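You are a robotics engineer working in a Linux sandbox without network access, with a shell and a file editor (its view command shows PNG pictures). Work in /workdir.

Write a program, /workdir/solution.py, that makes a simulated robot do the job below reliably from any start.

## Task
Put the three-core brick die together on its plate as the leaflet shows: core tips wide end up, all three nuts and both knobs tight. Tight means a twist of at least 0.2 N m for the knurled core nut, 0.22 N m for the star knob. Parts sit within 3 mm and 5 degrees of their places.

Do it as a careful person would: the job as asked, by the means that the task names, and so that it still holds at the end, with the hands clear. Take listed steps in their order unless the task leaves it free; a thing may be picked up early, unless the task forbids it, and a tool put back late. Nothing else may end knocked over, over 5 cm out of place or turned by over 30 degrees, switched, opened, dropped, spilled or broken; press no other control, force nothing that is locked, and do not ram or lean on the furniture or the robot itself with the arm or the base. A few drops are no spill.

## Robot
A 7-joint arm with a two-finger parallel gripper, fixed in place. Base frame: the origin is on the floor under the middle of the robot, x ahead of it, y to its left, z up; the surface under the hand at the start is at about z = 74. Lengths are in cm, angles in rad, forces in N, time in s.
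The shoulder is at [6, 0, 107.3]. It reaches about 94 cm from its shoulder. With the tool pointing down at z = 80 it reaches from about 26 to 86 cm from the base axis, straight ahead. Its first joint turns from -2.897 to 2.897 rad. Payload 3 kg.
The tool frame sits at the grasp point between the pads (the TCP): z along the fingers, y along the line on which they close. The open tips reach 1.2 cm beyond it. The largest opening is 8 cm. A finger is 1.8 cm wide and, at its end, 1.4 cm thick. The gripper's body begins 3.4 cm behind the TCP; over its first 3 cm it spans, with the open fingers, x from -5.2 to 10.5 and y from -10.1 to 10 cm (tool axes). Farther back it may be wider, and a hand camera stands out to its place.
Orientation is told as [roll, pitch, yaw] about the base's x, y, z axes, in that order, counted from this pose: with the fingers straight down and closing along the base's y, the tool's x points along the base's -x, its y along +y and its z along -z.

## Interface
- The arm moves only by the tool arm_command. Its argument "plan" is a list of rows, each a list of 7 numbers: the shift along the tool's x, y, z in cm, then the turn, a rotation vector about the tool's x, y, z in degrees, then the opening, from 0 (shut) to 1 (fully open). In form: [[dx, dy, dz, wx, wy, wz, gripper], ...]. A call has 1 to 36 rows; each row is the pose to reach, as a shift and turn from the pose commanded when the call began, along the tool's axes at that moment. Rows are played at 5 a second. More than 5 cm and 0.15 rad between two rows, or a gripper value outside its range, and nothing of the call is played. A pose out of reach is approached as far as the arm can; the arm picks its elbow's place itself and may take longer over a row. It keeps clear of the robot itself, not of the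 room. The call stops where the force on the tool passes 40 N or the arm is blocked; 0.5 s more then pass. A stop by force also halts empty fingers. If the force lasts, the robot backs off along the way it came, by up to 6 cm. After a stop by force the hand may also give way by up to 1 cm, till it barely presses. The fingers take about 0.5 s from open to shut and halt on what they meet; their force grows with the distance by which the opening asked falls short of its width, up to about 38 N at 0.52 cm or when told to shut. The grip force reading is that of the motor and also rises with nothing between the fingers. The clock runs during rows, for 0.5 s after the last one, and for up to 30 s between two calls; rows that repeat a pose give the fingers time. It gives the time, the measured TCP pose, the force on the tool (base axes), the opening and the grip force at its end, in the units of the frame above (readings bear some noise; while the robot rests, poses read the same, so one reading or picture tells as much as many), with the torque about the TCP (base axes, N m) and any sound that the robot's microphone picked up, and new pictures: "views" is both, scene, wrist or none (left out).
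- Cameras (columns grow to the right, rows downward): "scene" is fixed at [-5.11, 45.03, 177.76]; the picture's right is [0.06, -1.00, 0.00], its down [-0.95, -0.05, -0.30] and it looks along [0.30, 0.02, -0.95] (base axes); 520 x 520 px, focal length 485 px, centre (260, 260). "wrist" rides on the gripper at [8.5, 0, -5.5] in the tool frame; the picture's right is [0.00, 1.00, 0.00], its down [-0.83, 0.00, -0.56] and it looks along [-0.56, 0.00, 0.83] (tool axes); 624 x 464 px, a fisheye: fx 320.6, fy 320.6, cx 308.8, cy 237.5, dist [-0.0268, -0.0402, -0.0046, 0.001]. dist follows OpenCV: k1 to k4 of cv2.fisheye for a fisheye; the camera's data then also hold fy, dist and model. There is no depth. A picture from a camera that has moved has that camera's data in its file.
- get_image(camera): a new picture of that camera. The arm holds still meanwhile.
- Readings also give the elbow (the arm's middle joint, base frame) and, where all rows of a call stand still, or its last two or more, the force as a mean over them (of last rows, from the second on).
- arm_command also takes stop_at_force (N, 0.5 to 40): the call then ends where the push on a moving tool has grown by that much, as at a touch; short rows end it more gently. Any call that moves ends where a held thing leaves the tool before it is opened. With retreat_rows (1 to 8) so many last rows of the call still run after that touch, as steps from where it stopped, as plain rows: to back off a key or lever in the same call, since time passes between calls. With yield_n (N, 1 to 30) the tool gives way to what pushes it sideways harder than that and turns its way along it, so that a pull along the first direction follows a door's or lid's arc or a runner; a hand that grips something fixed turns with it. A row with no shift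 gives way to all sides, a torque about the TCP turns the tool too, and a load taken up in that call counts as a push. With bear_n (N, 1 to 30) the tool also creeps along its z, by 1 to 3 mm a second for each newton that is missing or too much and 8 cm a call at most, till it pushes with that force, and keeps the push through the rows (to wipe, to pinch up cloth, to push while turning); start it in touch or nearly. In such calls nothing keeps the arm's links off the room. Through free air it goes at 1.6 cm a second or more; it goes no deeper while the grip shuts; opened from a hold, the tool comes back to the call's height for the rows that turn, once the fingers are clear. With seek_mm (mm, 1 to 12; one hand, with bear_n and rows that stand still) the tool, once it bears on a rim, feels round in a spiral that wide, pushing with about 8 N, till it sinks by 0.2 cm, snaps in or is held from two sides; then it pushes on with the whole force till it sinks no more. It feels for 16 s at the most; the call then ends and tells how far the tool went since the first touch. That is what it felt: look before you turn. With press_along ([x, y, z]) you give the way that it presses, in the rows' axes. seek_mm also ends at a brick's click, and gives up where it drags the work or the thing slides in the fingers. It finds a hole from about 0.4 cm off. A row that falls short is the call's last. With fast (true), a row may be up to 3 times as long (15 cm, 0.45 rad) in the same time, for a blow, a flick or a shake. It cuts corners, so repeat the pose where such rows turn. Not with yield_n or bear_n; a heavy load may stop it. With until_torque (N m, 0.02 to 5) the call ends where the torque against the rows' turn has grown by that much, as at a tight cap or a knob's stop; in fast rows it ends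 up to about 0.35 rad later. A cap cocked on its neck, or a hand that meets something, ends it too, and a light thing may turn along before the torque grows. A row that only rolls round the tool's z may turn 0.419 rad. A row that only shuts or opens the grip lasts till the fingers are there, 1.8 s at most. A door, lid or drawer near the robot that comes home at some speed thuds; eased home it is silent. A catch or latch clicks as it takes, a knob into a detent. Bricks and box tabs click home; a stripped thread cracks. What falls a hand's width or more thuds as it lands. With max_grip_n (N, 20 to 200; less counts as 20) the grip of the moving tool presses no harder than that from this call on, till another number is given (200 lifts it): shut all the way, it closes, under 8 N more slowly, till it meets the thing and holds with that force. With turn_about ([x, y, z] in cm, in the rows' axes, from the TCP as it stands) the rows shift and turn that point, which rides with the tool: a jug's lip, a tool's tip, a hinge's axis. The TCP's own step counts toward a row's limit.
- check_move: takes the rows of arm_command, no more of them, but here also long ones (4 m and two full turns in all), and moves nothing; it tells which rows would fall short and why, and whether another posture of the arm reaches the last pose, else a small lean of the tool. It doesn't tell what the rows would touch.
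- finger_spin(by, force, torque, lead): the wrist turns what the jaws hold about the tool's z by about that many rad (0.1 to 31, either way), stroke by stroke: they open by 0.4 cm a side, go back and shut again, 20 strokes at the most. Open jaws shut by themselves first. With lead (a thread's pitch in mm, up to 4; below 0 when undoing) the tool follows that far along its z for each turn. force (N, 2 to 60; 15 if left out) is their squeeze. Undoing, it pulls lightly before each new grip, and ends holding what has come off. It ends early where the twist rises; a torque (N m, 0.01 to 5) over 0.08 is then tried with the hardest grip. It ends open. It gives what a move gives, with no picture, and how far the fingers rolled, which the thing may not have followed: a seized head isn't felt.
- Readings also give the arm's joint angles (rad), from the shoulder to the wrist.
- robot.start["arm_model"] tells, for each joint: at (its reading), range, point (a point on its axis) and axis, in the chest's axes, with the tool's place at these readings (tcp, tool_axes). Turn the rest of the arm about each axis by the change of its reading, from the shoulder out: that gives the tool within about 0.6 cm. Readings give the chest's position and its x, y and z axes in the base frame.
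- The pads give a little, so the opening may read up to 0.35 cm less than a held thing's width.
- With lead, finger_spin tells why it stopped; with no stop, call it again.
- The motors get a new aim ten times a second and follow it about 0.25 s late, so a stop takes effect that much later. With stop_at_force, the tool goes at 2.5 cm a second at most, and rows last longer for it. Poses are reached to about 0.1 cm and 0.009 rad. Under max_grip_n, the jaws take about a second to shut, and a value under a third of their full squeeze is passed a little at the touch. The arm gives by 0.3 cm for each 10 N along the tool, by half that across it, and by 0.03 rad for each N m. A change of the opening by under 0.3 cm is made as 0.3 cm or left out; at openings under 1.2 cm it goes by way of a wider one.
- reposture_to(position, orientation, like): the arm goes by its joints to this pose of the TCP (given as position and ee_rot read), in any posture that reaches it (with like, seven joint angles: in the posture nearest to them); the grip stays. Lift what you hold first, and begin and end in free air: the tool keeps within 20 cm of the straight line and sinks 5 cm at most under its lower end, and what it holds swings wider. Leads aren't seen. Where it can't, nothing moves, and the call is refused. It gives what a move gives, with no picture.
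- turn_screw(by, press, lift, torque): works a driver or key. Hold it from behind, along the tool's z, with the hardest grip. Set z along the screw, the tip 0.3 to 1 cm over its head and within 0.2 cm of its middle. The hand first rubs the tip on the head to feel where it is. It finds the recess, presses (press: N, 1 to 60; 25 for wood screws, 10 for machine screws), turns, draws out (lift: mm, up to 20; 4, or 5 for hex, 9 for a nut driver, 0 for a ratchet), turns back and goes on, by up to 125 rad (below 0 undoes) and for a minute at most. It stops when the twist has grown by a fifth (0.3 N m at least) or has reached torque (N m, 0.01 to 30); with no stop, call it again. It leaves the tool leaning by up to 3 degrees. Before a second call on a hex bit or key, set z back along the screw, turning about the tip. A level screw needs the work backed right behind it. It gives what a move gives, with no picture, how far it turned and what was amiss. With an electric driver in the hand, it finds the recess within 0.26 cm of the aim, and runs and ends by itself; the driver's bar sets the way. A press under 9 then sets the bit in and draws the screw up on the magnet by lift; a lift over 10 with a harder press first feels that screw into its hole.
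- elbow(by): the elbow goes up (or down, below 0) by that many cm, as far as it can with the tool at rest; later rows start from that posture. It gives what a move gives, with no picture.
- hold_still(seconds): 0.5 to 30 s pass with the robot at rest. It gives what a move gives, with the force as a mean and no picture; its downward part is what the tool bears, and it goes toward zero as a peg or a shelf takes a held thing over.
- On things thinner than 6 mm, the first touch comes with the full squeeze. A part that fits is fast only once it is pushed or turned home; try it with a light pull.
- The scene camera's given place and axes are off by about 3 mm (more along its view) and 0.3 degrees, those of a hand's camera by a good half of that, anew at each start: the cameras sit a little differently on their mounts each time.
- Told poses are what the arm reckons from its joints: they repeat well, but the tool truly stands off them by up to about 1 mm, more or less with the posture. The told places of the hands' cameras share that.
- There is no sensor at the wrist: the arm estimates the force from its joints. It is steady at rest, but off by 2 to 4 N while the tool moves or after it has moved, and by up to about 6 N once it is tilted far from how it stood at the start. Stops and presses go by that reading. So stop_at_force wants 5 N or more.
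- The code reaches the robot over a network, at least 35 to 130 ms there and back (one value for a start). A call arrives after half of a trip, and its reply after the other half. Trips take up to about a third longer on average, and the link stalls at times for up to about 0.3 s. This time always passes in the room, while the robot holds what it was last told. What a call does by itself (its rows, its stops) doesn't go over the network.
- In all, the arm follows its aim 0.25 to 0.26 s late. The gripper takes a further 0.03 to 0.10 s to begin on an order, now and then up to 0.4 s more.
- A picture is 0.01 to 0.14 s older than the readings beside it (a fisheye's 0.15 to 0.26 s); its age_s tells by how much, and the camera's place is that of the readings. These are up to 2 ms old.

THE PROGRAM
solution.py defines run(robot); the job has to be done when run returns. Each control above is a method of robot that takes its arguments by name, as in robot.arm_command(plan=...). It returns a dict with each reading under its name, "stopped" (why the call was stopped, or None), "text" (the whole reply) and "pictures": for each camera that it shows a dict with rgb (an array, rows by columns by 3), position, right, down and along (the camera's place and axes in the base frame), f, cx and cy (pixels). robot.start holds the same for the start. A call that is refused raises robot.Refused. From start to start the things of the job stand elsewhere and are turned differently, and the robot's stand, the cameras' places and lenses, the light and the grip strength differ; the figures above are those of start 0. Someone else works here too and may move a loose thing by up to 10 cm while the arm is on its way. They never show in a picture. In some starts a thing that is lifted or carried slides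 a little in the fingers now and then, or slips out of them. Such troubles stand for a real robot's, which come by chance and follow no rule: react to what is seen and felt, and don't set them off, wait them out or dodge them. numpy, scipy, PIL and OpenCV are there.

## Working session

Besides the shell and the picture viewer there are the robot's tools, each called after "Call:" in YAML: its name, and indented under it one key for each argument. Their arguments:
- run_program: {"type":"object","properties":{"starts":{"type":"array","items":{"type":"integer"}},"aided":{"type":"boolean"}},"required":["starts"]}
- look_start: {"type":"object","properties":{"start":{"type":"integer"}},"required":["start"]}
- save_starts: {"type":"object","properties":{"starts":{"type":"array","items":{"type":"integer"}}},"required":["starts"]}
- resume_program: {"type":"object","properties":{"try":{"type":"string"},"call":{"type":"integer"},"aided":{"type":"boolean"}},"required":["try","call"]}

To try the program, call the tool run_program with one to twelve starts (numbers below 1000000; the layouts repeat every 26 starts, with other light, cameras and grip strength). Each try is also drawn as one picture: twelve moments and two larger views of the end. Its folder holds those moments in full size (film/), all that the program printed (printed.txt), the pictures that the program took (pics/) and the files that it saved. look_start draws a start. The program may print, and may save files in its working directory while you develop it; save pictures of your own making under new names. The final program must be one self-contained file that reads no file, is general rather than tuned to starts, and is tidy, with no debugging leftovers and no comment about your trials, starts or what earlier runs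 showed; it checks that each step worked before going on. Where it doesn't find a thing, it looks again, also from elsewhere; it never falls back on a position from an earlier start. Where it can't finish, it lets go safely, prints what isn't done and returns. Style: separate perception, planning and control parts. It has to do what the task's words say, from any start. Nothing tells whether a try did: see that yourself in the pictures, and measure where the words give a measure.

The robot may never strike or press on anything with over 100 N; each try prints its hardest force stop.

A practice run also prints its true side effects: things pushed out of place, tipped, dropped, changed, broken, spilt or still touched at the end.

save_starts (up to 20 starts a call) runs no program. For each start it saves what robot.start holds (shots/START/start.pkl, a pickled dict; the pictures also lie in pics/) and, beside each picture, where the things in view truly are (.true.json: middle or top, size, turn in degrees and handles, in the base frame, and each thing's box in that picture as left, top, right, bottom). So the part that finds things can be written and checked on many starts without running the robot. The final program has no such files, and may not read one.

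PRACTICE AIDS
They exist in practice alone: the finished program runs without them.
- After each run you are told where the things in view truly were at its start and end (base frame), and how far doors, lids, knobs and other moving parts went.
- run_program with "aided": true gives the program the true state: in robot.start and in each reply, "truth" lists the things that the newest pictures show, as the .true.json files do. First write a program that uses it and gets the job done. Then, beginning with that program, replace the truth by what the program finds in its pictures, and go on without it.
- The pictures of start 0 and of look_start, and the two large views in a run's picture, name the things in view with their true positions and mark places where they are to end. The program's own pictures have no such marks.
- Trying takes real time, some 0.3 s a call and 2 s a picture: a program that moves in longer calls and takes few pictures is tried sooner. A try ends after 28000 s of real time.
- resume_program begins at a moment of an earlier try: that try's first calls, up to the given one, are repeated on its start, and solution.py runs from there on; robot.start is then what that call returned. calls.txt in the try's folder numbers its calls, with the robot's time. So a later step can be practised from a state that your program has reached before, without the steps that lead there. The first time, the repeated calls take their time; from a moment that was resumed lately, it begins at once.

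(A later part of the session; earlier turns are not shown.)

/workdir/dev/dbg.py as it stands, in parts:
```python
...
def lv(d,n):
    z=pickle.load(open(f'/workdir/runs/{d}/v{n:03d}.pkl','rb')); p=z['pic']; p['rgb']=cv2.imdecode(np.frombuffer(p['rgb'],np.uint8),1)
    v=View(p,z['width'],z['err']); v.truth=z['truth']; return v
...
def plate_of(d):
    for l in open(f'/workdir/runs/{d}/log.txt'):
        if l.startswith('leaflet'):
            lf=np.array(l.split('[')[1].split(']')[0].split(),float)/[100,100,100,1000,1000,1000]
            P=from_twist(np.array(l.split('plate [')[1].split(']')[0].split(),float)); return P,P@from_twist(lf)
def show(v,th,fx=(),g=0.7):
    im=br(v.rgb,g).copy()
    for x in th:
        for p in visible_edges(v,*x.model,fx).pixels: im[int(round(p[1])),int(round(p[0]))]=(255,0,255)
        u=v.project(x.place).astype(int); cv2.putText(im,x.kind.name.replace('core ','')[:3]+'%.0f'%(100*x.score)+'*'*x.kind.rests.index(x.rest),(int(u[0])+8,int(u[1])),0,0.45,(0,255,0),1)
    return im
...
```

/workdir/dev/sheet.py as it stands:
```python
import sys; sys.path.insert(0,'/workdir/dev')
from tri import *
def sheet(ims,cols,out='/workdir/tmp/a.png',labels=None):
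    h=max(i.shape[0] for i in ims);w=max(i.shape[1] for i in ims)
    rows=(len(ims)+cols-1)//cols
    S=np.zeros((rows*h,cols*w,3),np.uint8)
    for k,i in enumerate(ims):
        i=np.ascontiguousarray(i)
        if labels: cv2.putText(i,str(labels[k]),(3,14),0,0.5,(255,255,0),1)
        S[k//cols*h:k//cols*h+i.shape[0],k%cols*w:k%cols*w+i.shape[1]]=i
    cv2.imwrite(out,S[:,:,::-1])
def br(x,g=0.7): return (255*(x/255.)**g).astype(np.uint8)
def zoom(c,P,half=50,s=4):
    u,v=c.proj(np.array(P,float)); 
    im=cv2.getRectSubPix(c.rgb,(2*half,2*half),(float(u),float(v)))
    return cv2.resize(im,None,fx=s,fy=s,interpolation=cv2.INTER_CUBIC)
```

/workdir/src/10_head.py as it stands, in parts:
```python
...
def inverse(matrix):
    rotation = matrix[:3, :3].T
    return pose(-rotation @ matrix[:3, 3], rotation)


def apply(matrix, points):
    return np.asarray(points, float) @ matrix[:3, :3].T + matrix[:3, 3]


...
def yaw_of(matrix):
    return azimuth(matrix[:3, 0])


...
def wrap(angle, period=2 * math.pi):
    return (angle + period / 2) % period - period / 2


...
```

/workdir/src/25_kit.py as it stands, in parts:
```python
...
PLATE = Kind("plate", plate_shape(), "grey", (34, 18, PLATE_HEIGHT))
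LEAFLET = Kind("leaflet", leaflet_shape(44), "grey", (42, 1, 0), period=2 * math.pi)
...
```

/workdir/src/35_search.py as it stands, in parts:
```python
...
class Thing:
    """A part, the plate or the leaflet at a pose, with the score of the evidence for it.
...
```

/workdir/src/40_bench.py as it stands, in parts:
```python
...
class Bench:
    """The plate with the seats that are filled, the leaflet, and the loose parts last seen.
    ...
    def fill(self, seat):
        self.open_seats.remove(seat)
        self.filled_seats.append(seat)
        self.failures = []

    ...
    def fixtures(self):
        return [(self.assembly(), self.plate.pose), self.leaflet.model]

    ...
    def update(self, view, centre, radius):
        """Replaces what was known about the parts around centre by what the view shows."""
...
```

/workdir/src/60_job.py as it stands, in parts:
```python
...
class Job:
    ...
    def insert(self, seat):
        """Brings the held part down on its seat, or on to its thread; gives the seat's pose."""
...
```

Call:
run_program:
  starts: [36,37,38,39,40,41,43,44]
  aided: true

```text
start 36: the program ran to its end; ended at 1661 s after 406 calls; force stops 0; side effects: none; picture: runs/027_start36/film.png
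truly, at the start (base frame, cm): core bridge middle [36.5, 35.0, 77.1], turned -41.0 degrees; core sleeve middle [72.7, 20.9, 74.9], turned 139.0 degrees; core tip middle [59.4, 14.4, 75.1], turned 50.0 degrees; core sleeve middle [69.4, 32.2, 74.9], turned 65.0 degrees; core tip middle [66.3, 23.8, 75.1], turned -35.0 degrees; core sleeve middle [46.3, 17.1, 74.9], turned -149.0 degrees; core tip middle [63.9, 30.0, 75.1], turned -172.0 degrees; short liner middle [15.0, 62.1, 75.5], turned 135.0 degrees; short liner middle [2.9, 55.8, 75.5], turned 136.0 degrees; short liner middle [25.0, 70.3, 75.5], turned -47.0 degrees; short liner middle [36.0, 75.0, 75.5], turned 64.0 degrees; long liner middle [12.2, 55.9, 75.5], turned -33.0 degrees; clamp bar middle [27.2, 28.4, 74.5], turned -42.0 degrees; long liner middle [15.9, 69.0, 75.5], turned 125.0 degrees; clamp bar middle [32.4, 30.8, 74.5], turned -46.0 degrees; knurled core nut middle [54.9, 9.1, 74.6], turned 84.0 degrees
truly, at the end (base frame, cm): core bridge middle [45.0, 45.1, 78.0], turned -45.0 degrees; core sleeve middle [45.0, 45.0, 77.0], turned 84.0 degrees; core tip middle [39.9, 50.1, 79.0], turned -157.0 degrees; core sleeve middle [50.1, 39.9, 77.0], turned -20.0 degrees; core tip middle [50.1, 39.9, 79.0], turned 180.0 degrees; core sleeve middle [39.9, 50.2, 77.0], turned 35.0 degrees; core tip middle [45.0, 45.0, 79.0], turned 76.0 degrees; short liner middle [44.9, 35.5, 77.7], turned 135.0 degrees; short liner middle [45.2, 54.7, 77.7], turned 135.0 degrees; short liner middle [54.7, 45.2, 77.7], turned -45.0 degrees; short liner middle [35.5, 44.9, 77.7], turned 135.0 degrees; long liner middle [54.7, 35.5, 77.7], turned -135.0 degrees; clamp bar middle [49.9, 49.9, 79.7], turned -45.0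 degrees; long liner middle [35.4, 54.6, 77.7], turned 45.0 degrees; clamp bar middle [40.1, 40.2, 79.7], turned -45.0 degrees; knurled core nut middle [39.9, 50.2, 80.8], turned 60.0 degrees
The die is assembled, with its nuts and knobs tight.

start 37: the program ran to its end; ended at 1630 s after 402 calls; force stops 0; side effects: none; picture: runs/027_start37/film.png
truly, at the start (base frame, cm): core bridge middle [34.7, -22.6, 77.1], turned -133.0 degrees; core sleeve middle [8.9, -62.0, 74.9], turned 134.0 degrees; core tip middle [21.1, -47.5, 75.1], turned -120.0 degrees; core sleeve middle [14.2, -37.9, 74.9], turned -93.0 degrees; core tip middle [28.7, -57.6, 75.1], turned -142.0 degrees; core sleeve middle [43.9, -53.1, 74.9], turned 147.0 degrees; core tip middle [32.1, -48.0, 75.1], turned -18.0 degrees; short liner middle [61.1, -6.7, 75.5], turned -131.0 degrees; short liner middle [65.3, -12.3, 75.5], turned -139.0 degrees; short liner middle [68.7, -21.6, 75.5], turned -76.0 degrees; short liner middle [81.6, -20.8, 75.5], turned 106.0 degrees; long liner middle [54.8, 4.1, 75.5], turned -135.0 degrees; clamp bar middle [18.7, -23.5, 74.5], turned -141.0 degrees; long liner middle [53.2, -4.3, 75.5], turned -142.0 degrees; clamp bar middle [33.6, -17.8, 74.5], turned -135.0 degrees; knurled core nut middle [24.0, -41.4, 74.6], turned -89.0 degrees
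truly, at the end (base frame, cm): core bridge middle [45.0, -30.8, 78.0], turned -135.0 degrees; core sleeve middle [39.9, -35.9, 77.0], turned 119.0 degrees; core tip middle [50.1, -25.8, 79.0], turned -126.0 degrees; core sleeve middle [50.1, -25.8, 77.0], turned -99.0 degrees; core tip middle [45.0, -30.8, 79.0], turned -50.0 degrees; core sleeve middle [45.0, -30.8, 77.0], turned -30.0 degrees; core tip middle [39.8, -35.9, 79.0], turned 4.0 degrees; short liner middle [54.6, -31.1, 77.7], turned -135.0 degrees; short liner middle [35.4, -30.7, 77.7], turned -135.0 degrees; short liner middle [44.9, -21.3, 77.7], turned -135.0 degrees; short liner middle [45.1, -40.5, 77.7], turned 45.0 degrees; long liner middle [35.4, -40.5, 77.7], turned 134.0 degrees; clamp bar middle [49.9, -35.7, 79.7], turned 45.0 degrees; long liner middle [54.7, -21.3, 77.7], turned 134.0 degrees; clamp bar middle [40.2, -26.0, 79.7], turned -135.0 degrees; knurled core nut middle [50.1, -25.8, 80.8], turned -86.0 degrees
The die is assembled, with its nuts and knobs tight.

start 38: the program ran to its end; ended at 1804 s after 460 calls; force stops 0; side effects: none; picture: runs/027_start38/film.png
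truly, at the start (base frame, cm): core bridge middle [39.7, -16.2, 77.1], turned -134.0 degrees; core sleeve middle [21.6, -35.8, 74.9], turned 98.0 degrees; core tip middle [22.4, -42.2, 75.1], turned 112.0 degrees; core sleeve middle [11.2, -46.4, 74.9], turned -21.0 degrees; core tip middle [35.1, -48.8, 75.1], turned -142.0 degrees; core sleeve middle [35.6, -58.7, 74.9], turned -20.0 degrees; core tip middle [27.4, -66.4, 75.1], turned 28.0 degrees; short liner middle [65.2, 0.8, 75.5], turned -153.0 degrees; short liner middle [78.1, -15.9, 75.5], turned 131.0 degrees; short liner middle [49.4, 8.5, 75.5], turned -116.0 degrees; short liner middle [67.6, -13.8, 75.5], turned -31.0 degrees; long liner middle [54.3, 4.7, 75.5], turned -129.0 degrees; clamp bar middle [28.8, -16.2, 74.5], turned -133.0 degrees; long liner middle [57.6, 1.3, 75.5], turned -134.0 degrees; clamp bar middle [35.4, -15.0, 74.5], turned -135.0 degrees; knurled core nut middle [28.0, -52.6, 74.6], turned 160.0 degrees
truly, at the end (base frame, cm): core bridge middle [48.6, -27.3, 78.0], turned -135.0 degrees; core sleeve middle [48.6, -27.3, 77.0], turned 126.0 degrees; core tip middle [43.4, -32.4, 79.0], turned -48.0 degrees; core sleeve middle [53.8, -22.3, 77.0], turned -20.0 degrees; core tip middle [53.7, -22.2, 79.0], turned -153.0 degrees; core sleeve middle [43.4, -32.4, 77.0], turned -154.0 degrees; core tip middle [48.6, -27.3, 79.0], turned 23.0 degrees; short liner middle [39.0, -27.2, 77.7], turned -135.0 degrees; short liner middle [48.7, -36.9, 77.7], turned 45.0 degrees; short liner middle [48.4, -17.8, 77.7], turned -135.0 degrees; short liner middle [58.1, -27.5, 77.7], turned 45.0 degrees; long liner middle [39.0, -36.9, 77.7], turned 135.0 degrees; clamp bar middle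 [53.5, -32.2, 79.7], turned -135.0 degrees; long liner middle [58.2, -17.7, 77.7], turned 135.0 degrees; clamp bar middle [43.7, -22.4, 79.7], turned -135.0 degrees; knurled core nut middle [48.6, -27.3, 80.8], turned 125.0 degrees
Trying again at the star knob: the star knob is not down on its seat.
The die is assembled, with its nuts and knobs tight.

start 39: the program ran to its end; ended at 1065 s after 265 calls; force stops 0; side effects: none; picture: runs/027_start39/film.png
truly, at the start (base frame, cm): core bridge middle [25.5, 38.5, 77.1], turned -44.0 degrees; core sleeve middle [67.8, 26.4, 74.9], turned 3.0 degrees; core tip middle [39.2, 24.2, 75.1], turned -25.0 degrees; core sleeve middle [45.2, 22.1, 74.9], turned 21.0 degrees; core tip middle [54.1, 41.1, 75.1], turned -70.0 degrees; core sleeve middle [63.8, 19.1, 74.9], turned 14.0 degrees; core tip middle [49.4, 30.3, 75.1], turned 58.0 degrees; short liner middle [6.4, 68.0, 75.5], turned -36.0 degrees; short liner middle [17.3, 79.9, 75.5], turned -15.0 degrees; short liner middle [11.5, 74.8, 75.5], turned -38.0 degrees; short liner middle [46.6, 55.8, 75.5], turned 112.0 degrees; long liner middle [-0.6, 57.3, 75.5], turned -44.0 degrees; clamp bar middle [3.2, 46.4, 74.5], turned 130.0 degrees; long liner middle [-0.4, 68.4, 75.5], turned -44.0 degrees; clamp bar middle [19.6, 38.5, 74.5], turned -45.0 degrees; knurled core nut middle [40.8, 11.1, 74.6], turned 101.0 degrees
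truly, at the end (base frame, cm): core bridge middle [30.9, 52.1, 78.0], turned -45.0 degrees; core tip middle [25.9, 57.2, 79.0], turned -104.0 degrees; core tip middle [36.0, 46.9, 79.0], turned -57.0 degrees; core tip middle [30.9, 52.1, 79.0], turned -32.0 degrees; short liner middle [31.1, 61.7, 77.7], turned -45.0 degrees; short liner middle [30.8, 42.6, 77.7], turned -45.0 degrees; short liner middle [40.5, 52.2, 77.7], turned -45.0 degrees; short liner middle [46.6, 55.8, 75.5], turned 112.0 degrees; long liner middle [-0.6, 57.3, 75.5], turned -44.0 degrees; clamp bar middle [3.2, 46.4, 74.5], turned 130.0 degrees; long liner middle [-0.4, 68.4, 75.5], turned -44.0 degrees; clamp bar middle [19.6, 38.5, 74.5], turned -45.0 degrees; knurled core nut middle [25.9, 57.2, 80.8], turned 82.0 degrees; knurled core nut middle [30.9, 52.1, 80.8], turned -82.0 degrees; knurled core nut middle [36.0, 47.0, 80.8], turned 10.0 degrees; star knob middle [58.3, 21.0, 74.8], turned -133.0 degrees
Stopped: no short liner was found that can be gripped. Not mounted: short liner, long liner, long liner, clamp bar, clamp bar, star knob, star knob.

start 40: the program ran to its end; ended at 1608 s after 403 calls; force stops 0; side effects: none; picture: runs/027_start40/film.png
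truly, at the start (base frame, cm): core bridge middle [46.6, 19.2, 77.1], turned -88.0 degrees; core sleeve middle [58.5, -12.5, 74.9], turned 68.0 degrees; core tip middle [59.8, -0.5, 75.1], turned -100.0 degrees; core sleeve middle [35.8, -11.5, 74.9], turned 99.0 degrees; core tip middle [67.5, -3.7, 75.1], turned -58.0 degrees; core sleeve middle [40.5, -21.0, 74.9], turned 22.0 degrees; core tip middle [74.3, -8.7, 75.1], turned -36.0 degrees; short liner middle [57.9, 60.7, 75.5], turned -174.0 degrees; short liner middle [74.1, 50.2, 75.5], turned 45.0 degrees; short liner middle [64.9, 47.6, 75.5], turned -95.0 degrees; short liner middle [55.6, 43.9, 75.5], turned 28.0 degrees; long liner middle [44.2, 46.3, 75.5], turned -107.0 degrees; clamp bar middle [35.8, 15.8, 74.5], turned -83.0 degrees; long liner middle [35.5, 55.1, 75.5], turned -90.0 degrees; clamp bar middle [41.7, 18.8, 74.5], turned -89.0 degrees; knurled core nut middle [36.7, -16.6, 74.6], turned -20.0 degrees
truly, at the end (base frame, cm): core bridge middle [58.7, 20.0, 78.0], turned -90.0 degrees; core sleeve middle [58.7, 12.8, 77.0], turned 98.0 degrees; core tip middle [58.7, 27.2, 79.0], turned -27.0 degrees; core sleeve middle [58.7, 20.0, 77.0], turned 129.0 degrees; core tip middle [58.7, 20.0, 79.0], turned -68.0 degrees; core sleeve middle [58.7, 27.2, 77.0], turned 22.0 degrees; core tip middle [58.7, 12.8, 79.0], turned -82.0 degrees; short liner middle [51.8, 13.3, 77.7], turned -90.0 degrees; short liner middle [51.8, 26.7, 77.7], turned 90.0 degrees; short liner middle [65.6, 26.7, 77.7], turned -90.0 degrees; short liner middle [65.6, 13.4, 77.7], turned 90.0 degrees; long liner middle [58.7, 6.4, 77.7], turned -180.0 degrees; clamp bar middle [65.6, 20.0, 79.7], turned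 -90.0 degrees; long liner middle [58.7, 33.6, 77.7], turned -180.0 degrees; clamp bar middle [51.8, 20.1, 79.7], turned -90.0 degrees; knurled core nut middle [58.7, 27.2, 80.8], turned -38.0 degrees
Trying again at the core tip: the core tip is not between the fingers.
The die is assembled, with its nuts and knobs tight.

start 41: the program ran to its end; ended at 1667 s after 429 calls; force stops 0; side effects: none; picture: runs/027_start41/film.png
truly, at the start (base frame, cm): core bridge middle [29.5, 36.4, 77.1], turned -44.0 degrees; core sleeve middle [67.3, 26.5, 74.9], turned 1.0 degrees; core tip middle [57.9, 34.3, 75.1], turned -20.0 degrees; core sleeve middle [63.1, 40.5, 74.9], turned 45.0 degrees; core tip middle [62.6, 19.8, 75.1], turned -40.0 degrees; core sleeve middle [52.2, 7.7, 74.9], turned -66.0 degrees; core tip middle [70.3, 21.4, 75.1], turned 63.0 degrees; short liner middle [3.0, 48.2, 75.5], turned -62.0 degrees; short liner middle [19.5, 62.0, 75.5], turned -28.0 degrees; short liner middle [49.3, 52.1, 75.5], turned -59.0 degrees; short liner middle [27.1, 70.0, 75.5], turned -170.0 degrees; long liner middle [4.8, 55.0, 75.5], turned -49.0 degrees; clamp bar middle [19.5, 32.0, 74.5], turned -50.0 degrees; long liner middle [9.9, 55.8, 75.5], turned -45.0 degrees; clamp bar middle [29.7, 30.3, 74.5], turned -46.0 degrees; knurled core nut middle [34.2, 17.9, 74.6], turned -38.0 degrees
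truly, at the end (base frame, cm): core bridge middle [37.9, 45.1, 78.0], turned -45.0 degrees; core sleeve middle [43.0, 39.9, 77.0], turned 47.0 degrees; core tip middle [43.0, 40.0, 79.0], turned -65.0 degrees; core sleeve middle [37.9, 45.1, 77.0], turned -51.0 degrees; core tip middle [32.8, 50.2, 79.0], turned -27.0 degrees; core sleeve middle [32.9, 50.1, 77.0], turned -67.0 degrees; core tip middle [37.9, 45.1, 79.0], turned -77.0 degrees; short liner middle [37.8, 35.5, 77.7], turned -45.0 degrees; short liner middle [38.1, 54.6, 77.7], turned -45.0 degrees; short liner middle [28.4, 44.9, 77.7], turned -45.0 degrees; short liner middle [47.6, 45.3, 77.7], turned 135.0 degrees; long liner middle [47.6, 35.5, 77.7], turned -135.0 degrees; clamp bar middle [42.8, 50.0, 79.7], turned -45.0 degrees; long liner middle [28.4, 54.7, 77.7], turned -135.0 degrees; clamp bar middle [33.1, 40.2, 79.7], turned -45.0 degrees; knurled core nut middle [32.8, 50.2, 80.8], turned -59.0 degrees
Trying again at the long liner: the part slipped out of the fingers.
   slipped at 1081.2 [ 9.86 55.87 80.34] plate frame [-27.5  -12.29   6.34]
Trying again at the long liner: the part slipped out of the fingers.
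   slipped at 1162.1 [ 7.32 53.47 80.39] plate frame [-27.59 -15.78   6.39]
The die is assembled, with its nuts and knobs tight.

start 43: the program ran to its end; ended at 1620 s after 404 calls; force stops 0; side effects: none; picture: runs/027_start43/film.png
truly, at the start (base frame, cm): core bridge middle [22.6, 41.7, 77.1], turned -49.0 degrees; core sleeve middle [60.1, 19.0, 74.9], turned -157.0 degrees; core tip middle [33.4, 25.4, 75.1], turned -25.0 degrees; core sleeve middle [70.2, 43.7, 74.9], turned 5.0 degrees; core tip middle [50.9, 32.4, 75.1], turned -51.0 degrees; core sleeve middle [35.6, 20.8, 74.9], turned 34.0 degrees; core tip middle [60.6, 41.4, 75.1], turned 115.0 degrees; short liner middle [24.4, 82.2, 75.5], turned -31.0 degrees; short liner middle [6.9, 61.0, 75.5], turned 79.0 degrees; short liner middle [44.8, 58.6, 75.5], turned 126.0 degrees; short liner middle [18.4, 70.0, 75.5], turned -32.0 degrees; long liner middle [-3.7, 55.5, 75.5], turned 124.0 degrees; clamp bar middle [39.4, 10.4, 74.5], turned -44.0 degrees; long liner middle [3.7, 73.9, 75.5], turned -139.0 degrees; clamp bar middle [16.5, 37.6, 74.5], turned -46.0 degrees; knurled core nut middle [51.9, 10.2, 74.6], turned 12.0 degrees
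truly, at the end (base frame, cm): core bridge middle [34.5, 48.5, 78.0], turned -45.0 degrees; core sleeve middle [34.5, 48.5, 77.0], turned -158.0 degrees; core tip middle [29.4, 53.7, 79.0], turned -31.0 degrees; core sleeve middle [39.5, 43.4, 77.0], turned -52.0 degrees; core tip middle [34.4, 48.5, 79.0], turned -52.0 degrees; core sleeve middle [29.4, 53.7, 77.0], turned -2.0 degrees; core tip middle [39.5, 43.4, 79.0], turned 83.0 degrees; short liner middle [34.3, 39.0, 77.7], turned -45.0 degrees; short liner middle [44.0, 48.7, 77.7], turned 135.0 degrees; short liner middle [24.9, 48.4, 77.7], turned 135.0 degrees; short liner middle [34.7, 58.2, 77.7], turned -45.0 degrees; long liner middle [44.1, 39.0, 77.7], turned 45.0 degrees; clamp bar middle [39.3, 53.4, 79.7], turned 135.0 degrees; long liner middle [24.8, 58.2, 77.7], turned -135.0 degrees; clamp bar middle [29.5, 43.7, 79.7], turned -45.0 degrees; knurled core nut middle [29.4, 53.7, 80.8], turned 12.0 degrees
Trying again at the core tip: the core tip is not between the fingers.
The die is assembled, with its nuts and knobs tight.

start 44: the program ran to its end; ended at 2561 s after 732 calls; force stops 0; side effects: none; picture: runs/027_start44/film.png
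truly, at the start (base frame, cm): core bridge middle [45.5, 16.6, 77.1], turned -95.0 degrees; core sleeve middle [81.7, -18.4, 74.9], turned -5.0 degrees; core tip middle [46.8, -14.8, 75.1], turned -65.0 degrees; core sleeve middle [62.8, -33.1, 74.9], turned -116.0 degrees; core tip middle [60.7, -7.5, 75.1], turned -87.0 degrees; core sleeve middle [57.6, -30.8, 74.9], turned 4.0 degrees; core tip middle [55.1, -8.4, 75.1], turned -116.0 degrees; short liner middle [52.2, 40.8, 75.5], turned -92.0 degrees; short liner middle [56.0, 45.8, 75.5], turned -89.0 degrees; short liner middle [59.9, 40.8, 75.5], turned -87.0 degrees; short liner middle [72.3, 41.9, 75.5], turned -13.0 degrees; long liner middle [37.4, 44.6, 75.5], turned -94.0 degrees; clamp bar middle [34.2, 14.8, 74.5], turned -91.0 degrees; long liner middle [44.6, 42.0, 75.5], turned -106.0 degrees; clamp bar middle [41.0, 15.0, 74.5], turned -90.0 degrees; knurled core nut middle [45.5, -8.6, 74.6], turned -28.0 degrees
truly, at the end (base frame, cm): core bridge middle [58.7, 14.9, 78.0], turned -90.0 degrees; core tip middle [58.7, 22.1, 79.0], turned -51.0 degrees; core tip middle [58.6, 7.7, 79.0], turned -168.0 degrees; core tip middle [58.7, 14.9, 79.0], turned -117.0 degrees; short liner middle [65.6, 21.7, 77.7], turned -90.0 degrees; short liner middle [51.9, 8.3, 77.7], turned -90.0 degrees; short liner middle [51.8, 21.7, 77.7], turned -90.0 degrees; short liner middle [65.6, 8.3, 77.7], turned -90.0 degrees; long liner middle [58.7, 28.6, 77.7], turned 180.0 degrees; clamp bar middle [65.6, 14.9, 79.7], turned -90.0 degrees; long liner middle [58.7, 1.4, 77.7], turned -180.0 degrees; clamp bar middle [42.3, 15.0, 74.9], turned -91.0 degrees; knurled core nut middle [58.7, 22.1, 80.8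], turned -33.0 degrees; knurled core nut middle [58.7, 14.9, 80.8], turned -122.0 degrees; knurled core nut middle [58.6, 7.7, 80.8], turned -76.0 degrees; star knob middle [38.5, -6.2, 74.8], turned 173.0 degrees
Trying again at the short liner: the part slipped out of the fingers.
   slipped at 960.9 [52.09 38.23 80.6 ] plate frame [-23.19  -6.63   6.61]
Trying again at the clamp bar: the part slipped out of the fingers.
   slipped at 1211.5 [42.73 15.04 78.86] plate frame [  0.02 -15.93   4.87]
Trying again at the clamp bar: the clamp bar was not where it had been seen.
Trying again at the clamp bar: the clamp bar was not where it had been seen.
Stopped: dev cap. Not mounted: clamp bar, star knob, star knob.
```

```bash
cd /workdir; dev/lg.sh 027_start39 027_start44 027_start38 | cut -c1-330; tail -60 runs/027_start39/log.txt | cut -c1-170
```

```text
== 027_start39
 S S S S
bridge t67: d0.02 s0.73
sleeve t100: d0.10 s0.74
sleeve t138: d0.07 s0.74
sleeve t178: d0.05 s0.75
tip t214: d0.10 s0.72
tip t248: d0.08 s0.68
tip t281: SLID(0.18>0.91 [2 1 -13 0 7 0]) d0.04 s0.75
nut t311: d0.05 sp18 tw.3@1.20F sp18 tw.3@1.11T tw.45@0.66T s0.85
nut t510: d0.05 sp18 tw.3@1.20F sp18 tw.3@1.19F sp0T tw.45@0.24T s0.86
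nut t714: d-0.01 sp18 tw.3@1.20F sp18 tw.3@1.06T tw.45@0.08T s0.85
shortL t900: d-0.06 s1.00
shortL t939: d0.02 s0.99
shortL t975: G(rest0,1) ASIDE0 ASIDE0 d-0.07 s1.00
shortL t1032: S S S
== 027_start44
 S S
bridge t48: d0.05 s0.72
sleeve t80: d0.08 s0.80
sleeve t121: d3.29 f-0.05 s0.78
sleeve t169: G(rest0,1) ASIDE0 ASIDE0 d0.07 s0.79
tip t232: d0.05 s0.71
tip t266: d0.08 s0.75
tip t297: d1.50 f0.02 s0.71
nut t328: d0.02 sp18 tw.3@1.20F sp18 tw.3@0.73T tw.45@0.79T s0.87
nut t519: d-0.04 sp18 tw.3@1.19F sp18 tw.3@1.10T tw.45@1.19F tw.3@0.08T s0.93
nut t718: d0.03 sp18 tw.3@1.20F sp18 tw.3@0.77T tw.45@0.19T s0.88
shortL t904: d-0.03 s1.00
shortL t940: !the part slipped out of the fingers SLIP SLID(0.33>0.81 [-6 1 7 -0 93 1]) d-0.04 s1.00
shortL t1008: d0.02 s0.94
shortL t1046: d-0.00 s0.97
longL t1078: d-0.02 s0.91
longL t1114: d-0.04 s0.93
clamp bar t1148: d-0.02 s0.97
clamp bar t1180: PUSH !the part slipped out of the fingers SLIP S G(rest0,1) S S S S S S S S S PUSH S G(rest0,1) MOVED S S S S S S S S S PUSH MOVED S S S S S S S S S PUSH S S S S S S S S S PUSH S S S S S S S S S PUSH MOVED S S S S S S S S S PUSH !the clamp bar was not where it had been seen S S S S S S S S S PUSH MOVED S S S S S
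== 027_start38
 S S S S S S S S
bridge t110: d0.09 s0.65
sleeve t144: d0.04 s0.86
sleeve t184: d0.07 s0.71
sleeve t219: d3.30 f0.03 s0.74
tip t260: d1.45 f-0.02 s0.72
tip t312: d0.11 s0.70
tip t349: d0.09 s0.70
nut t380: d0.03 sp18 tw.3@1.20F sp18 tw.3@0.57T tw.45@1.19F tw.3@0.32T s0.66
nut t579: d0.01 sp18 tw.3@1.20F sp18 tw.3@1.10T tw.45@1.19F tw.3@1.17T s0.66
nut t790: d0.02 sp18 tw.3@1.20F sp18 tw.3@0.90T tw.45@1.19F tw.3@0.03T s0.83
shortL t991: d-0.03 s0.97
shortL t1029: SLID(0.72>0.83 [-9 1 6 0 -7 0]) d0.01 s1.00
shortL t1062: d0.06 s1.00
shortL t1100: S S S S S S d-0.00 s1.00
longL t1177: d-0.03 s0.94
longL t1214: SLID(0.60>0.73 [-4 1 2 1 6 -1]) d-0.03 s0.89
clamp bar t1245: PUSH PUSH PUSH d-0.01 s0.96
clamp bar t1324: PUSH d-0.05 s0.89
star knob t1380: d-0.03 sp18 tw.3@1.20F sp18 tw.3@0.18T tw.45@0.97T s0.96
star knob t1569: d-0.07 sp18 tw.3@0.17T tw.45@1.20F tw.3@0.23T s0.96 s1.00 s0.91 !the star knob is not down on its seat sp17 tw.3@0.83T tw.45@0.71T s0.97
short liner [6.67 6.9 ] t 900.9
   Grip [11.56 74.91 75.5 ] rest 0 r 75 turn 0.98 [0. 0.] open 4.0 regrips 0 cost 0.7
      (v051)
      seen (1.05, 0, array([-0.08, -0.1 , -0.01]))
      (v052)
      at part 0.76 0.72 [-0 2 0 -0 -0 0]
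      width 1.8 1.8
      (v053)
      in hand short liner firm 0.74 [-1 1 -0 0 -1 0]
      plate 0.79 770 [1 -3 10 3 1 -2]
      down -0.06 [-2.0, 0.2, -2.9] [ 0.   -0.05 -0.06]
      (v054)
      plate 0.73 964 [3 -1 7 2 0 -2]
      sits 1.00 99 [-0 2 -7 -0 1 1]
short liner [-6.67  6.9 ] t 939.9
   Grip [ 6.29 68.04 75.48] rest 0 r 68 turn 0.94 [0. 0.] open 2.8 regrips 0 cost 1.7
      (v055)
      seen (1.08, 0, array([ 0.04,  0.01, -0.  ]))
      (v056)
      at part 0.87 0.80 [1 2 1 0 0 -1]
      width 1.8 1.8
      (v057)
      in hand short liner firm 0.65 [-1 0 -1 -0 -0 1]
      plate 0.79 689 [1 -7 0 -0 -0 -1]
      down 0.02 [-1.2, -1.7, 0.3] [-0.02 -0.06  0.02]
      (v058)
      plate 0.73 814 [1 -6 5 0 1 -1]
      sits 0.99 101 [-0 3 -8 -0 1 0]
short liner [ 6.67 -6.9 ] t 975.7
   Grip [17.35 79.95 75.5 ] rest 0 r 81 turn 1.45 [ 0.  -0.2] open 4.0 regrips 1 cost 13.0
      (v059)
      seen (0.88, 0, array([-0.1 , -0.01, -0.  ]))
      (v060)
      at part 0.73 0.75 [0 2 -2 0 -0 -1]
      width 1.8 1.8
   aside [17.23 75.99 75.5 ] rest 0 turn 1.45 [0. 0.] Landing(lean=np.float64(0.0), height=np.float64(2.695905014193761), regrips=np.int64(0), cost=np.float64(0.002434376
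      (v061)
      in hand short liner firm 0.77 [-0 2 -1 2 -3 1]
   aside [17.21 76.   75.5 ] rest 0 turn 1.45 [0. 0.] Landing(lean=np.float64(0.0), height=np.float64(2.7016747733342945), regrips=np.int64(0), cost=np.float64(0.02437784
      put -0.08
   Grip [17.21 76.   75.5 ] rest 0 r 77 turn 1.45 [0. 0.] open 4.0 regrips 0 cost 0.2
      (v062)
      seen (1.06, 0, array([ 0.08,  0.02, -0.02]))
      (v063)
      at part 0.86 0.85 [0 2 -2 -0 -0 -1]
      width 1.8 1.8
      (v064)
      in hand short liner firm 0.76 [0 1 -1 -0 -2 2]
      plate 0.81 950 [-3 1 4 -1 0 -4]
      down -0.07 [-2.4, -2.8, -1.1] [ 0.03 -0.05 -0.07]
      (v065)
      plate 0.78 1142 [2 2 1 0 2 -2]
      sits 1.00 99 [-4 4 -3 -1 0 -0]
short liner [-6.67 -6.9 ] t 1032.2
      (v066)
  survey (np.float64(6.632957217232514), np.float64(-6.902909555151716)) [0, 0, 0, 0, 1, 2, 2, 2]
      (v067)
  survey (np.float64(6.613834269303311), np.float64(-6.915821608842677)) [0, 0, 0, 0, 1, 2, 2, 2]
      (v068)
  survey (np.float64(6.606852741098892), np.float64(-6.951195124531338)) [0, 0, 0, 0, 1, 2, 2, 2]
```

View /workdir/runs/027_start39/film.png

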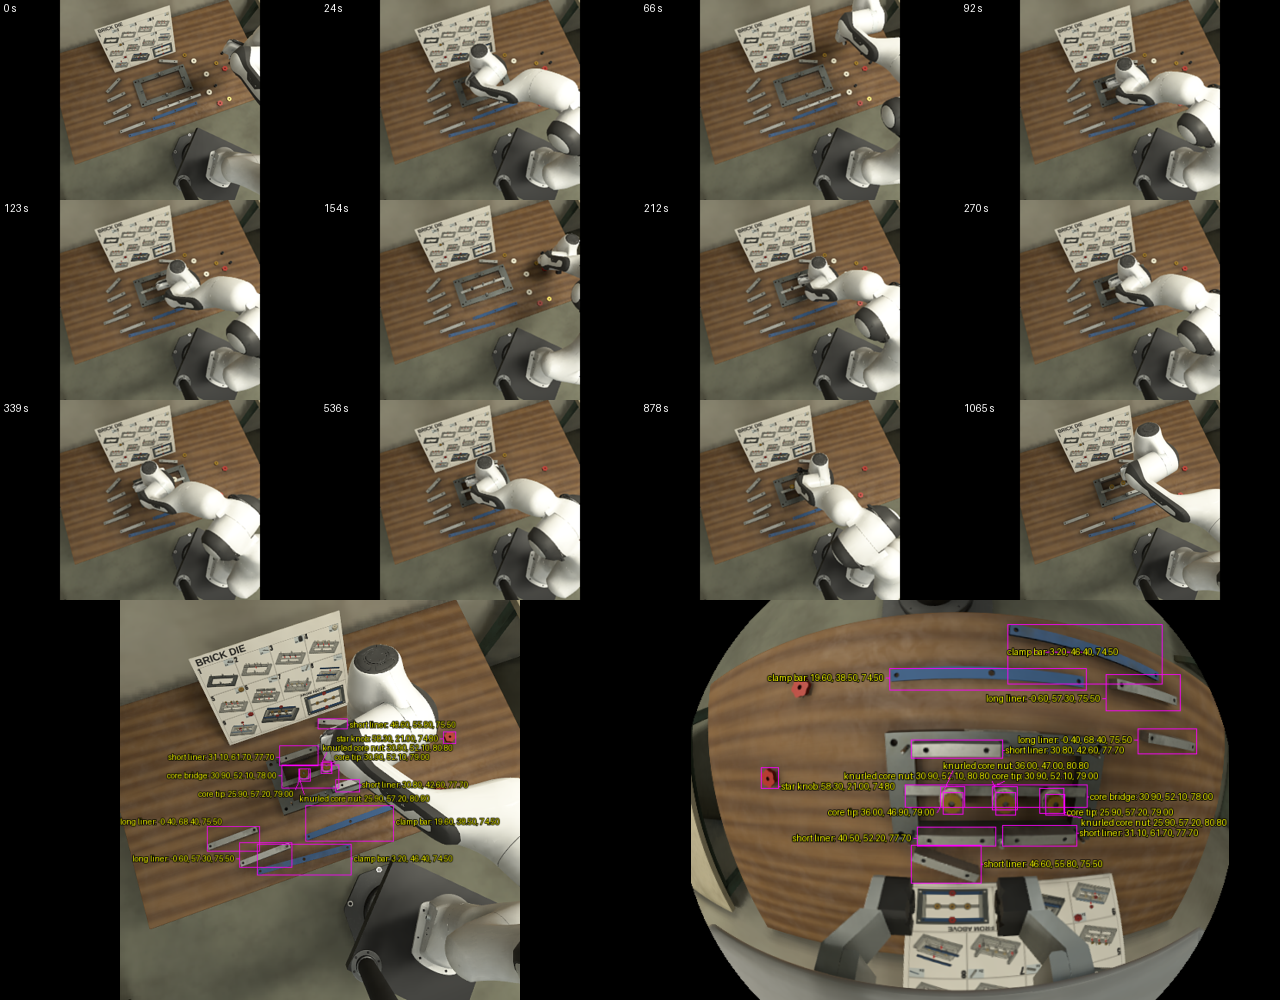

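```bash
cd /workdir && grep -n "def leaflet_shape" -A22 src/20_shapes.py; grep -h '^leaflet' runs/027*/log.txt | cut -c1-60; cat > dev/t1.py <<'E'
import sys; sys.path.insert(0,'/workdir/dev')
from dbg import *
d='027_start39'; P,L=plate_of(d); b=Bench(Thing(PLATE,P),Thing(LEAFLET,L))
for s in list(b.open_seats)[:13]: b.fill(s)
ims=[]
for n in (2,66,67,68):
    v=lv(d,n); b.update(v,P[:3,3],27); ims.append(show(v,b.loose+[b.leaflet],b.fixtures()[:1]))
for t in b.loose: print(t.kind.name,apply(inverse(P),t.place),wrap(yaw_of(t.pose)-yaw_of(P),math.pi),t.score)
print(inverse(P)@L)
sheet(ims,2)
E
python dev/t1.py; ls shots | wc -l; ls shots
```

```text
199:def leaflet_shape(length):
200-    """A sheet that leans back from its foot, as a flight of narrow steps."""
201-    shape = Shape()
202-    for y in np.arange(0, LEAFLET_SIDE * math.cos(LEAFLET_SLOPE), 0.5):
203-        top = (y + 0.5) * math.tan(LEAFLET_SLOPE) + 1
204-        shape.add_block((-length / 2, y, 0), (length / 2, y + 2, top), edges=False)
205-    return shape
206-
207-
208-def finger_blocks(opening):
209-    blocks = []
210-    for y0, y1, z0, z1, x in ((0, 1.45, -0.9, 1.1, 0.9), (0.9, 2.1, -2.2, -0.9, 1.0),
211-                              (0.9, 2.7, -3.4, -1.6, 1.05)):
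212-        y0, y1 = y0 + opening / 2, y1 + opening / 2
213-        blocks += [((-x, y0, z0), (x, y1, z1)), ((-x, -y1, z0), (x, -y0, z1))]
214-    return blocks
215-
216-
217-def hand_shape(opening):
218-    """What the wrist camera sees of the gripper, in the tool frame."""
219-    shape = Shape()
220-    for low, high in [((-3.0, -10, -9), (2.2, 10, -3.4)), *finger_blocks(opening)]:
221-        shape.add_block(low, high, edges=False)
leaflet [493 2005 1 0 -0 -57] mount [ 0.16 -0.04 -0.25  0.  
leaflet [587 2086 2 -0 -0 122] mount [ 0.22  0.09 -0.36  0. 
leaflet [117 1905 -0 0 0 2] mount [-0.07 -0.05  0.01  0.   -
leaflet [-535 1898 1 -0 -0 13] mount [ 0.12  0.18 -0.1  -0. 
leaflet [602 2075 -0 -0 0 -76] mount [0.01 0.05 0.02 0.   0.
leaflet [-881 2132 0 -0 -0 -56] mount [ 0.03  0.17 -0.01 -0.
leaflet [147 2150 3 0 0 -56] mount [ 0.08  0.15 -0.4  -0.   
leaflet [733 1943 1 0 0 113] mount [-0.02  0.14 -0.08 -0.   
clamp bar [  1.691 -17.567   0.502] 0.008003368977647085 1.0446752667427064
short liner [ 8.542 13.68   1.506] -0.40179104696037626 0.9468239230812457
clamp bar [-14.268 -23.701   0.51 ] -0.07813485013399202 0.556617529803658
short liner [-28.406  -6.171   1.501] 0.15583675536059616 0.9544645547866821
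short liner [-29.554   2.219   1.499] 0.1255479246810811 0.7652991219943495
[[ 1.    -0.013  0.    -5.35 ]
 [ 0.013  1.    -0.    18.98 ]
 [ 0.    -0.     1.     0.01 ]
 [ 0.     0.     0.     1.   ]]
26
0
1
10
11
12
13
14
15
16
17
18
19
2
20
21
22
23
24
25
3
4
5
6
7
8
9
```

View /workdir/tmp/a.png

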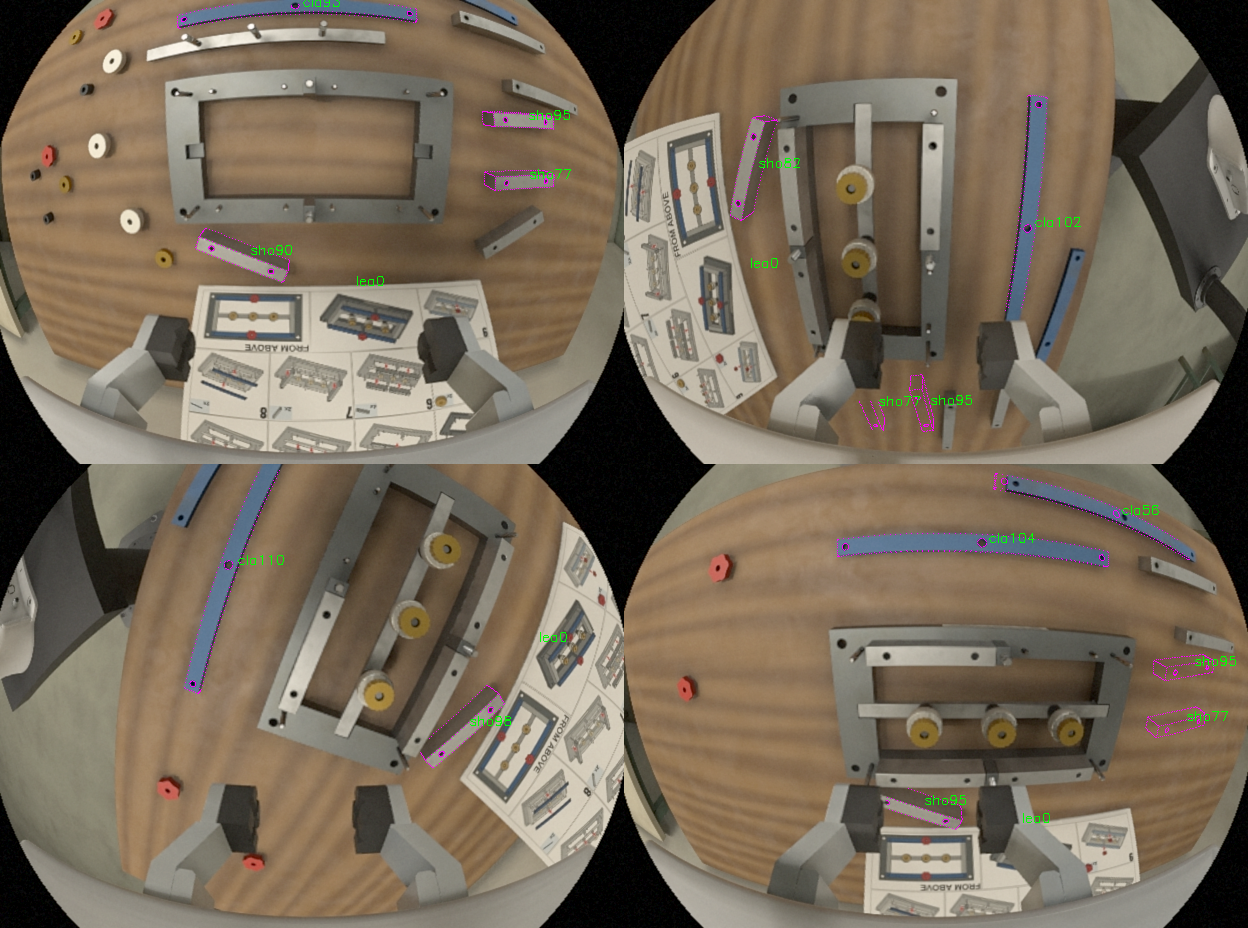

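```bash
cd /workdir && grep -A200 "star knob.* t 1569" runs/027_start38/log.txt | cut -c1-220 | head -50; for d in runs/027* runs/018*; do dev/lg.sh $(basename $d) | grep -E "^(nut|star)" | sed 's/ SLID([^)]*)//' ; done; grep -n "LEAFLET_S" src/20_shapes.py | head -3
```

```text
star knob [ 0.  -6.9] t 1569.6
   Grip [ 29.65 -43.95  74.8 ] rest 0 r 50 turn -0.26 [0. 0.] open 5.6 regrips 0 cost 0.3
      (v103)
      seen (1.01, 0, array([-0.04, -0.06,  0.  ]))
      (v104)
      at part 0.85 0.77 [-0 -1 -1 -0 -0 -2]
      width 3.35 3.4
      (v105)
      in hand star knob firm 0.73 [-1 1 -2 0 -0 19]
      plate 0.73 1212 [-1 -0 3 0 2 1]
      stopped: row 3: the force on the tool changed by as much as was asked; th [43.69, -22.48, 82.44] [0.5, 0.4, -0.5] 3.32
      down -0.07 [0.2, 0.3, -1.2] [ 0.05 -0.03  0.73]
      spin 1660.2 17.802 7 [43.67, -22.52, 82.0] [0.0, -0.004, -3.011] 5.1 None
      twist 0.3 0.17 27.7 True
      twist 0.45 1.20 28.2 False
      twist 0.3 0.23 28.0 True
      (v106)
      plate 0.68 1710 [-4 -1 1 0 0 -0]
      sits 0.96 75 [1 2 37 1 0 131]
      (v107)
      plate 0.71 1762 [-5 -2 4 0 0 -1]
      sits 1.00 71 [2 3 35 1 1 122]
      (v108)
      plate 0.73 1764 [-6 -1 8 1 1 -1]
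      sits 0.91 75 [5 5 33 0 -0 134]
SETBACK the star knob is not down on its seat
      (v109)
   Grip [ 43.71 -22.54  81.4 ] rest 0 r 44 turn -0.79 [0. 0.] open 5.6 regrips 0 cost 0.2
      (v110)
      seen (1.0, 0, array([0., 0., 0.]))
      (v111)
      at part 0.79 0.68 [-4 -3 6 0 -0 -3]
      width 3.35 3.4
      (v112)
      in hand star knob firm 0.69 [0 2 1 -0 1 -3]
      plate 0.70 1034 [-3 1 10 -1 2 0]
      spin 1775.8 17.453 7 [43.72, -22.54, 81.69] [-0.016, 0.003, -3.084] 5.13 None
      twist 0.3 0.83 27.6 True
      twist 0.45 0.71 28.2 True
      (v113)
      plate 0.69 1719 [-5 -2 0 0 1 -1]
      sits 0.97 76 [2 1 3 1 0 311]
nut t327: d0.08 sp18 tw.3@1.20F sp18 tw.3@0.94T tw.45@0.81T s0.71
nut t522: d-0.01 sp18 tw.3@1.20F sp18 tw.3@0.76T tw.45@0.26T s0.88
nut t711: G(rest0,1) ASIDE0 ASIDE0 d0.02 sp18 tw.3@0.16T tw.45@1.20F tw.3@1.20F sp17T tw.45@0.05T s0.96
star knob t1243: d0.00 sp18 tw.3@1.20F sp16T tw.45@1.20F tw.3@1.20F sp1T tw.45@0.09T s0.96
star knob t1467: d0.02 sp18 tw.3@1.20F sp18 tw.3@0.28T tw.45@0.26T s0.97
nut t306: d0.03 sp18 tw.3@1.20F sp18 tw.3@0.70T tw.45@1.20F tw.3@0.22T s0.67
nut t504: d-0.00 sp18 tw.3@1.20F sp18 tw.3@0.97T tw.45@0.04T s0.88
nut t694: d-0.01 sp18 tw.3@1.20F sp18 tw.3@0.48T tw.45@0.11T s0.95
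star knob t1236: d-0.01 sp18 tw.3@1.19F sp18 tw.3@0.80T tw.45@0.36T s0.93
star knob t1437: d-0.03 sp18 tw.3@1.20F sp18 tw.3@0.36T tw.45@0.30T s0.96
nut t380: d0.03 sp18 tw.3@1.20F sp18 tw.3@0.57T tw.45@1.19F tw.3@0.32T s0.66
nut t579: d0.01 sp18 tw.3@1.20F sp18 tw.3@1.10T tw.45@1.19F tw.3@1.17T s0.66
nut t790: d0.02 sp18 tw.3@1.20F sp18 tw.3@0.90T tw.45@1.19F tw.3@0.03T s0.83
star knob t1380: d-0.03 sp18 tw.3@1.20F sp18 tw.3@0.18T tw.45@0.97T s0.96
star knob t1569: d-0.07 sp18 tw.3@0.17T tw.45@1.20F tw.3@0.23T s0.96 s1.00 s0.91 !the star knob is not down on its seat sp17 tw.3@0.83T tw.45@0.71T s0.97
nut t311: d0.05 sp18 tw.3@1.20F sp18 tw.3@1.11T tw.45@0.66T s0.85
nut t510: d0.05 sp18 tw.3@1.20F sp18 tw.3@1.19F sp0T tw.45@0.24T s0.86
nut t714: d-0.01 sp18 tw.3@1.20F sp18 tw.3@1.06T tw.45@0.08T s0.85
nut t301: d0.01 sp18 tw.3@1.20F sp18 tw.3@1.20F sp0T tw.45@0.39T s0.89
nut t507: d-0.01 sp18 tw.3@1.19F sp18 tw.3@0.90T tw.45@0.37T s0.90
nut t700: d-0.02 sp18 tw.3@1.20F sp18 tw.3@0.94T tw.45@1.19F tw.3@0.08T s0.93
star knob t1217: d-0.04 sp18 tw.3@1.20F sp18 tw.3@1.06T tw.45@0.16T s0.97
star knob t1410: d-0.06 sp18 tw.3@1.19F sp18 tw.3@1.15T tw.45@0.04T s0.99
nut t299: d0.00 sp18 tw.3@1.20F sp18 tw.3@0.84T tw.45@0.31T s0.85
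nut t493: d-0.01 sp18 tw.3@1.20F sp18 tw.3@0.43T tw.45@1.19F tw.3@0.00T s0.92
nut t697: d-0.02 sp18 tw.3@1.19F sp18 tw.3@0.43T tw.45@0.30T s0.94
star knob t1273: d-0.05 sp18 tw.3@1.20F sp18 tw.3@1.03T tw.45@0.21T s0.99
star knob t1467: d-0.07 sp18 tw.3@1.20F sp18 tw.3@0.86T tw.45@0.14T s0.97
nut t321: d0.06 sp18 tw.3@1.19F sp18 tw.3@1.19T tw.45@0.20T s0.90
nut t516: d0.01 sp18 tw.3@1.20F sp18 tw.3@0.74T tw.45@0.18T s0.87
nut t708: d0.02 sp18 tw.3@1.20F sp18 tw.3@0.30T tw.45@0.92T s0.93
star knob t1233: d0.06 sp18 tw.3@1.19F sp18 tw.3@0.98T tw.45@0.35T s0.94
star knob t1427: d0.01 sp18 tw.3@1.20F sp18 tw.3@0.79T tw.45@0.15T s0.85
nut t328: d0.02 sp18 tw.3@1.20F sp18 tw.3@0.73T tw.45@0.79T s0.87
nut t519: d-0.04 sp18 tw.3@1.19F sp18 tw.3@1.10T tw.45@1.19F tw.3@0.08T s0.93
nut t718: d0.03 sp18 tw.3@1.20F sp18 tw.3@0.77T tw.45@0.19T s0.88
nut t337: d0.04 sp18 tw.3@1.20F sp18 tw.3@0.18T tw.45@1.08T s0.80
nut t527: !the part slipped out of the fingers SLIP d0.02 sp18 tw.3@1.21F sp18 tw.3@0.79T tw.45@0.47T s0.85
nut t742: !the part slipped out of the fingers SLIP d0.00 sp18 tw.3@0.17T tw.45@1.20F tw.3@1.20F sp17T tw.45@0.49T s0.89
star knob t1253: d0.02 sp18 tw.3@1.20F sp18 tw.3@0.74T tw.45@0.25T s0.96
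star knob t1448: d0.01 sp18 tw.3@1.20F sp18 tw.3@0.67T tw.45@0.33T s1.00
nut t304: d0.02 sp18 tw.3@1.20F sp18 tw.3@1.20F sp0T tw.45@1.20F tw.3@0.04T s0.72
nut t522: !the core nut is not between the fingers d0.02 sp18 tw.3@1.20F sp18 tw.3@0.43T tw.45@0.82T s0.87
nut t728: d0.04 sp18 tw.3@1.20F sp18 tw.3@0.24T tw.45@0.40T s0.95
star knob t1172: d-0.02 sp18 tw.3@1.20F sp18 tw.3@0.95T tw.45@0.77T s0.93
star knob t1368: d0.03 sp18 tw.3@1.20F sp18 tw.3@0.65T tw.45@0.39T s0.99
nut t369: d0.10 sp18 tw.3@1.20F sp18 tw.3@0.97T tw.45@1.20F tw.3@1.20F sp15 tw.3@0.29T tw.45@1.20F tw.3@0.29T s0.70
nut t670: d0.04 sp18 tw.3@1.20F sp18 tw.3@1.19F sp13 tw.3@0.10T tw.45@1.19F tw.3@0.13T s0.90
nut t951: d0.05 sp18 tw.3@1.20F sp18 tw.3@0.61T tw.45@1.19F tw.3@0.66T s0.88
star knob t1460: d0.06 sp18 tw.3@1.20F sp18 tw.3@0.70T tw.45@0.11T s0.97
star knob t1650: d0.05 sp18 tw.3@1.20F sp18 tw.3@0.48T tw.45@0.53T s0.99
nut t325: d-0.04 sp18 tw.3@1.20F sp18 tw.3@1.20F sp1T tw.45@0.05T s0.73
nut t529: d-0.04 sp18 tw.3@1.20F sp18 tw.3@0.34T tw.45@0.25T s0.93
nut t717: d-0.03 sp18 tw.3@1.20F sp18 tw.3@0.93T tw.45@0.98T s0.89
star knob t1221: d-0.02 sp18 tw.3@1.20F sp18 tw.3@0.81T tw.45@0.28T s0.95
star knob t1416: d-0.04 sp18 tw.3@1.20F sp18 tw.3@0.53T tw.45@0.20T s0.97
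16:LEAFLET_SIDE, LEAFLET_SLOPE = 29.7, math.radians(62)
202:    for y in np.arange(0, LEAFLET_SIDE * math.cos(LEAFLET_SLOPE), 0.5):
203:        top = (y + 0.5) * math.tan(LEAFLET_SLOPE) + 1
```

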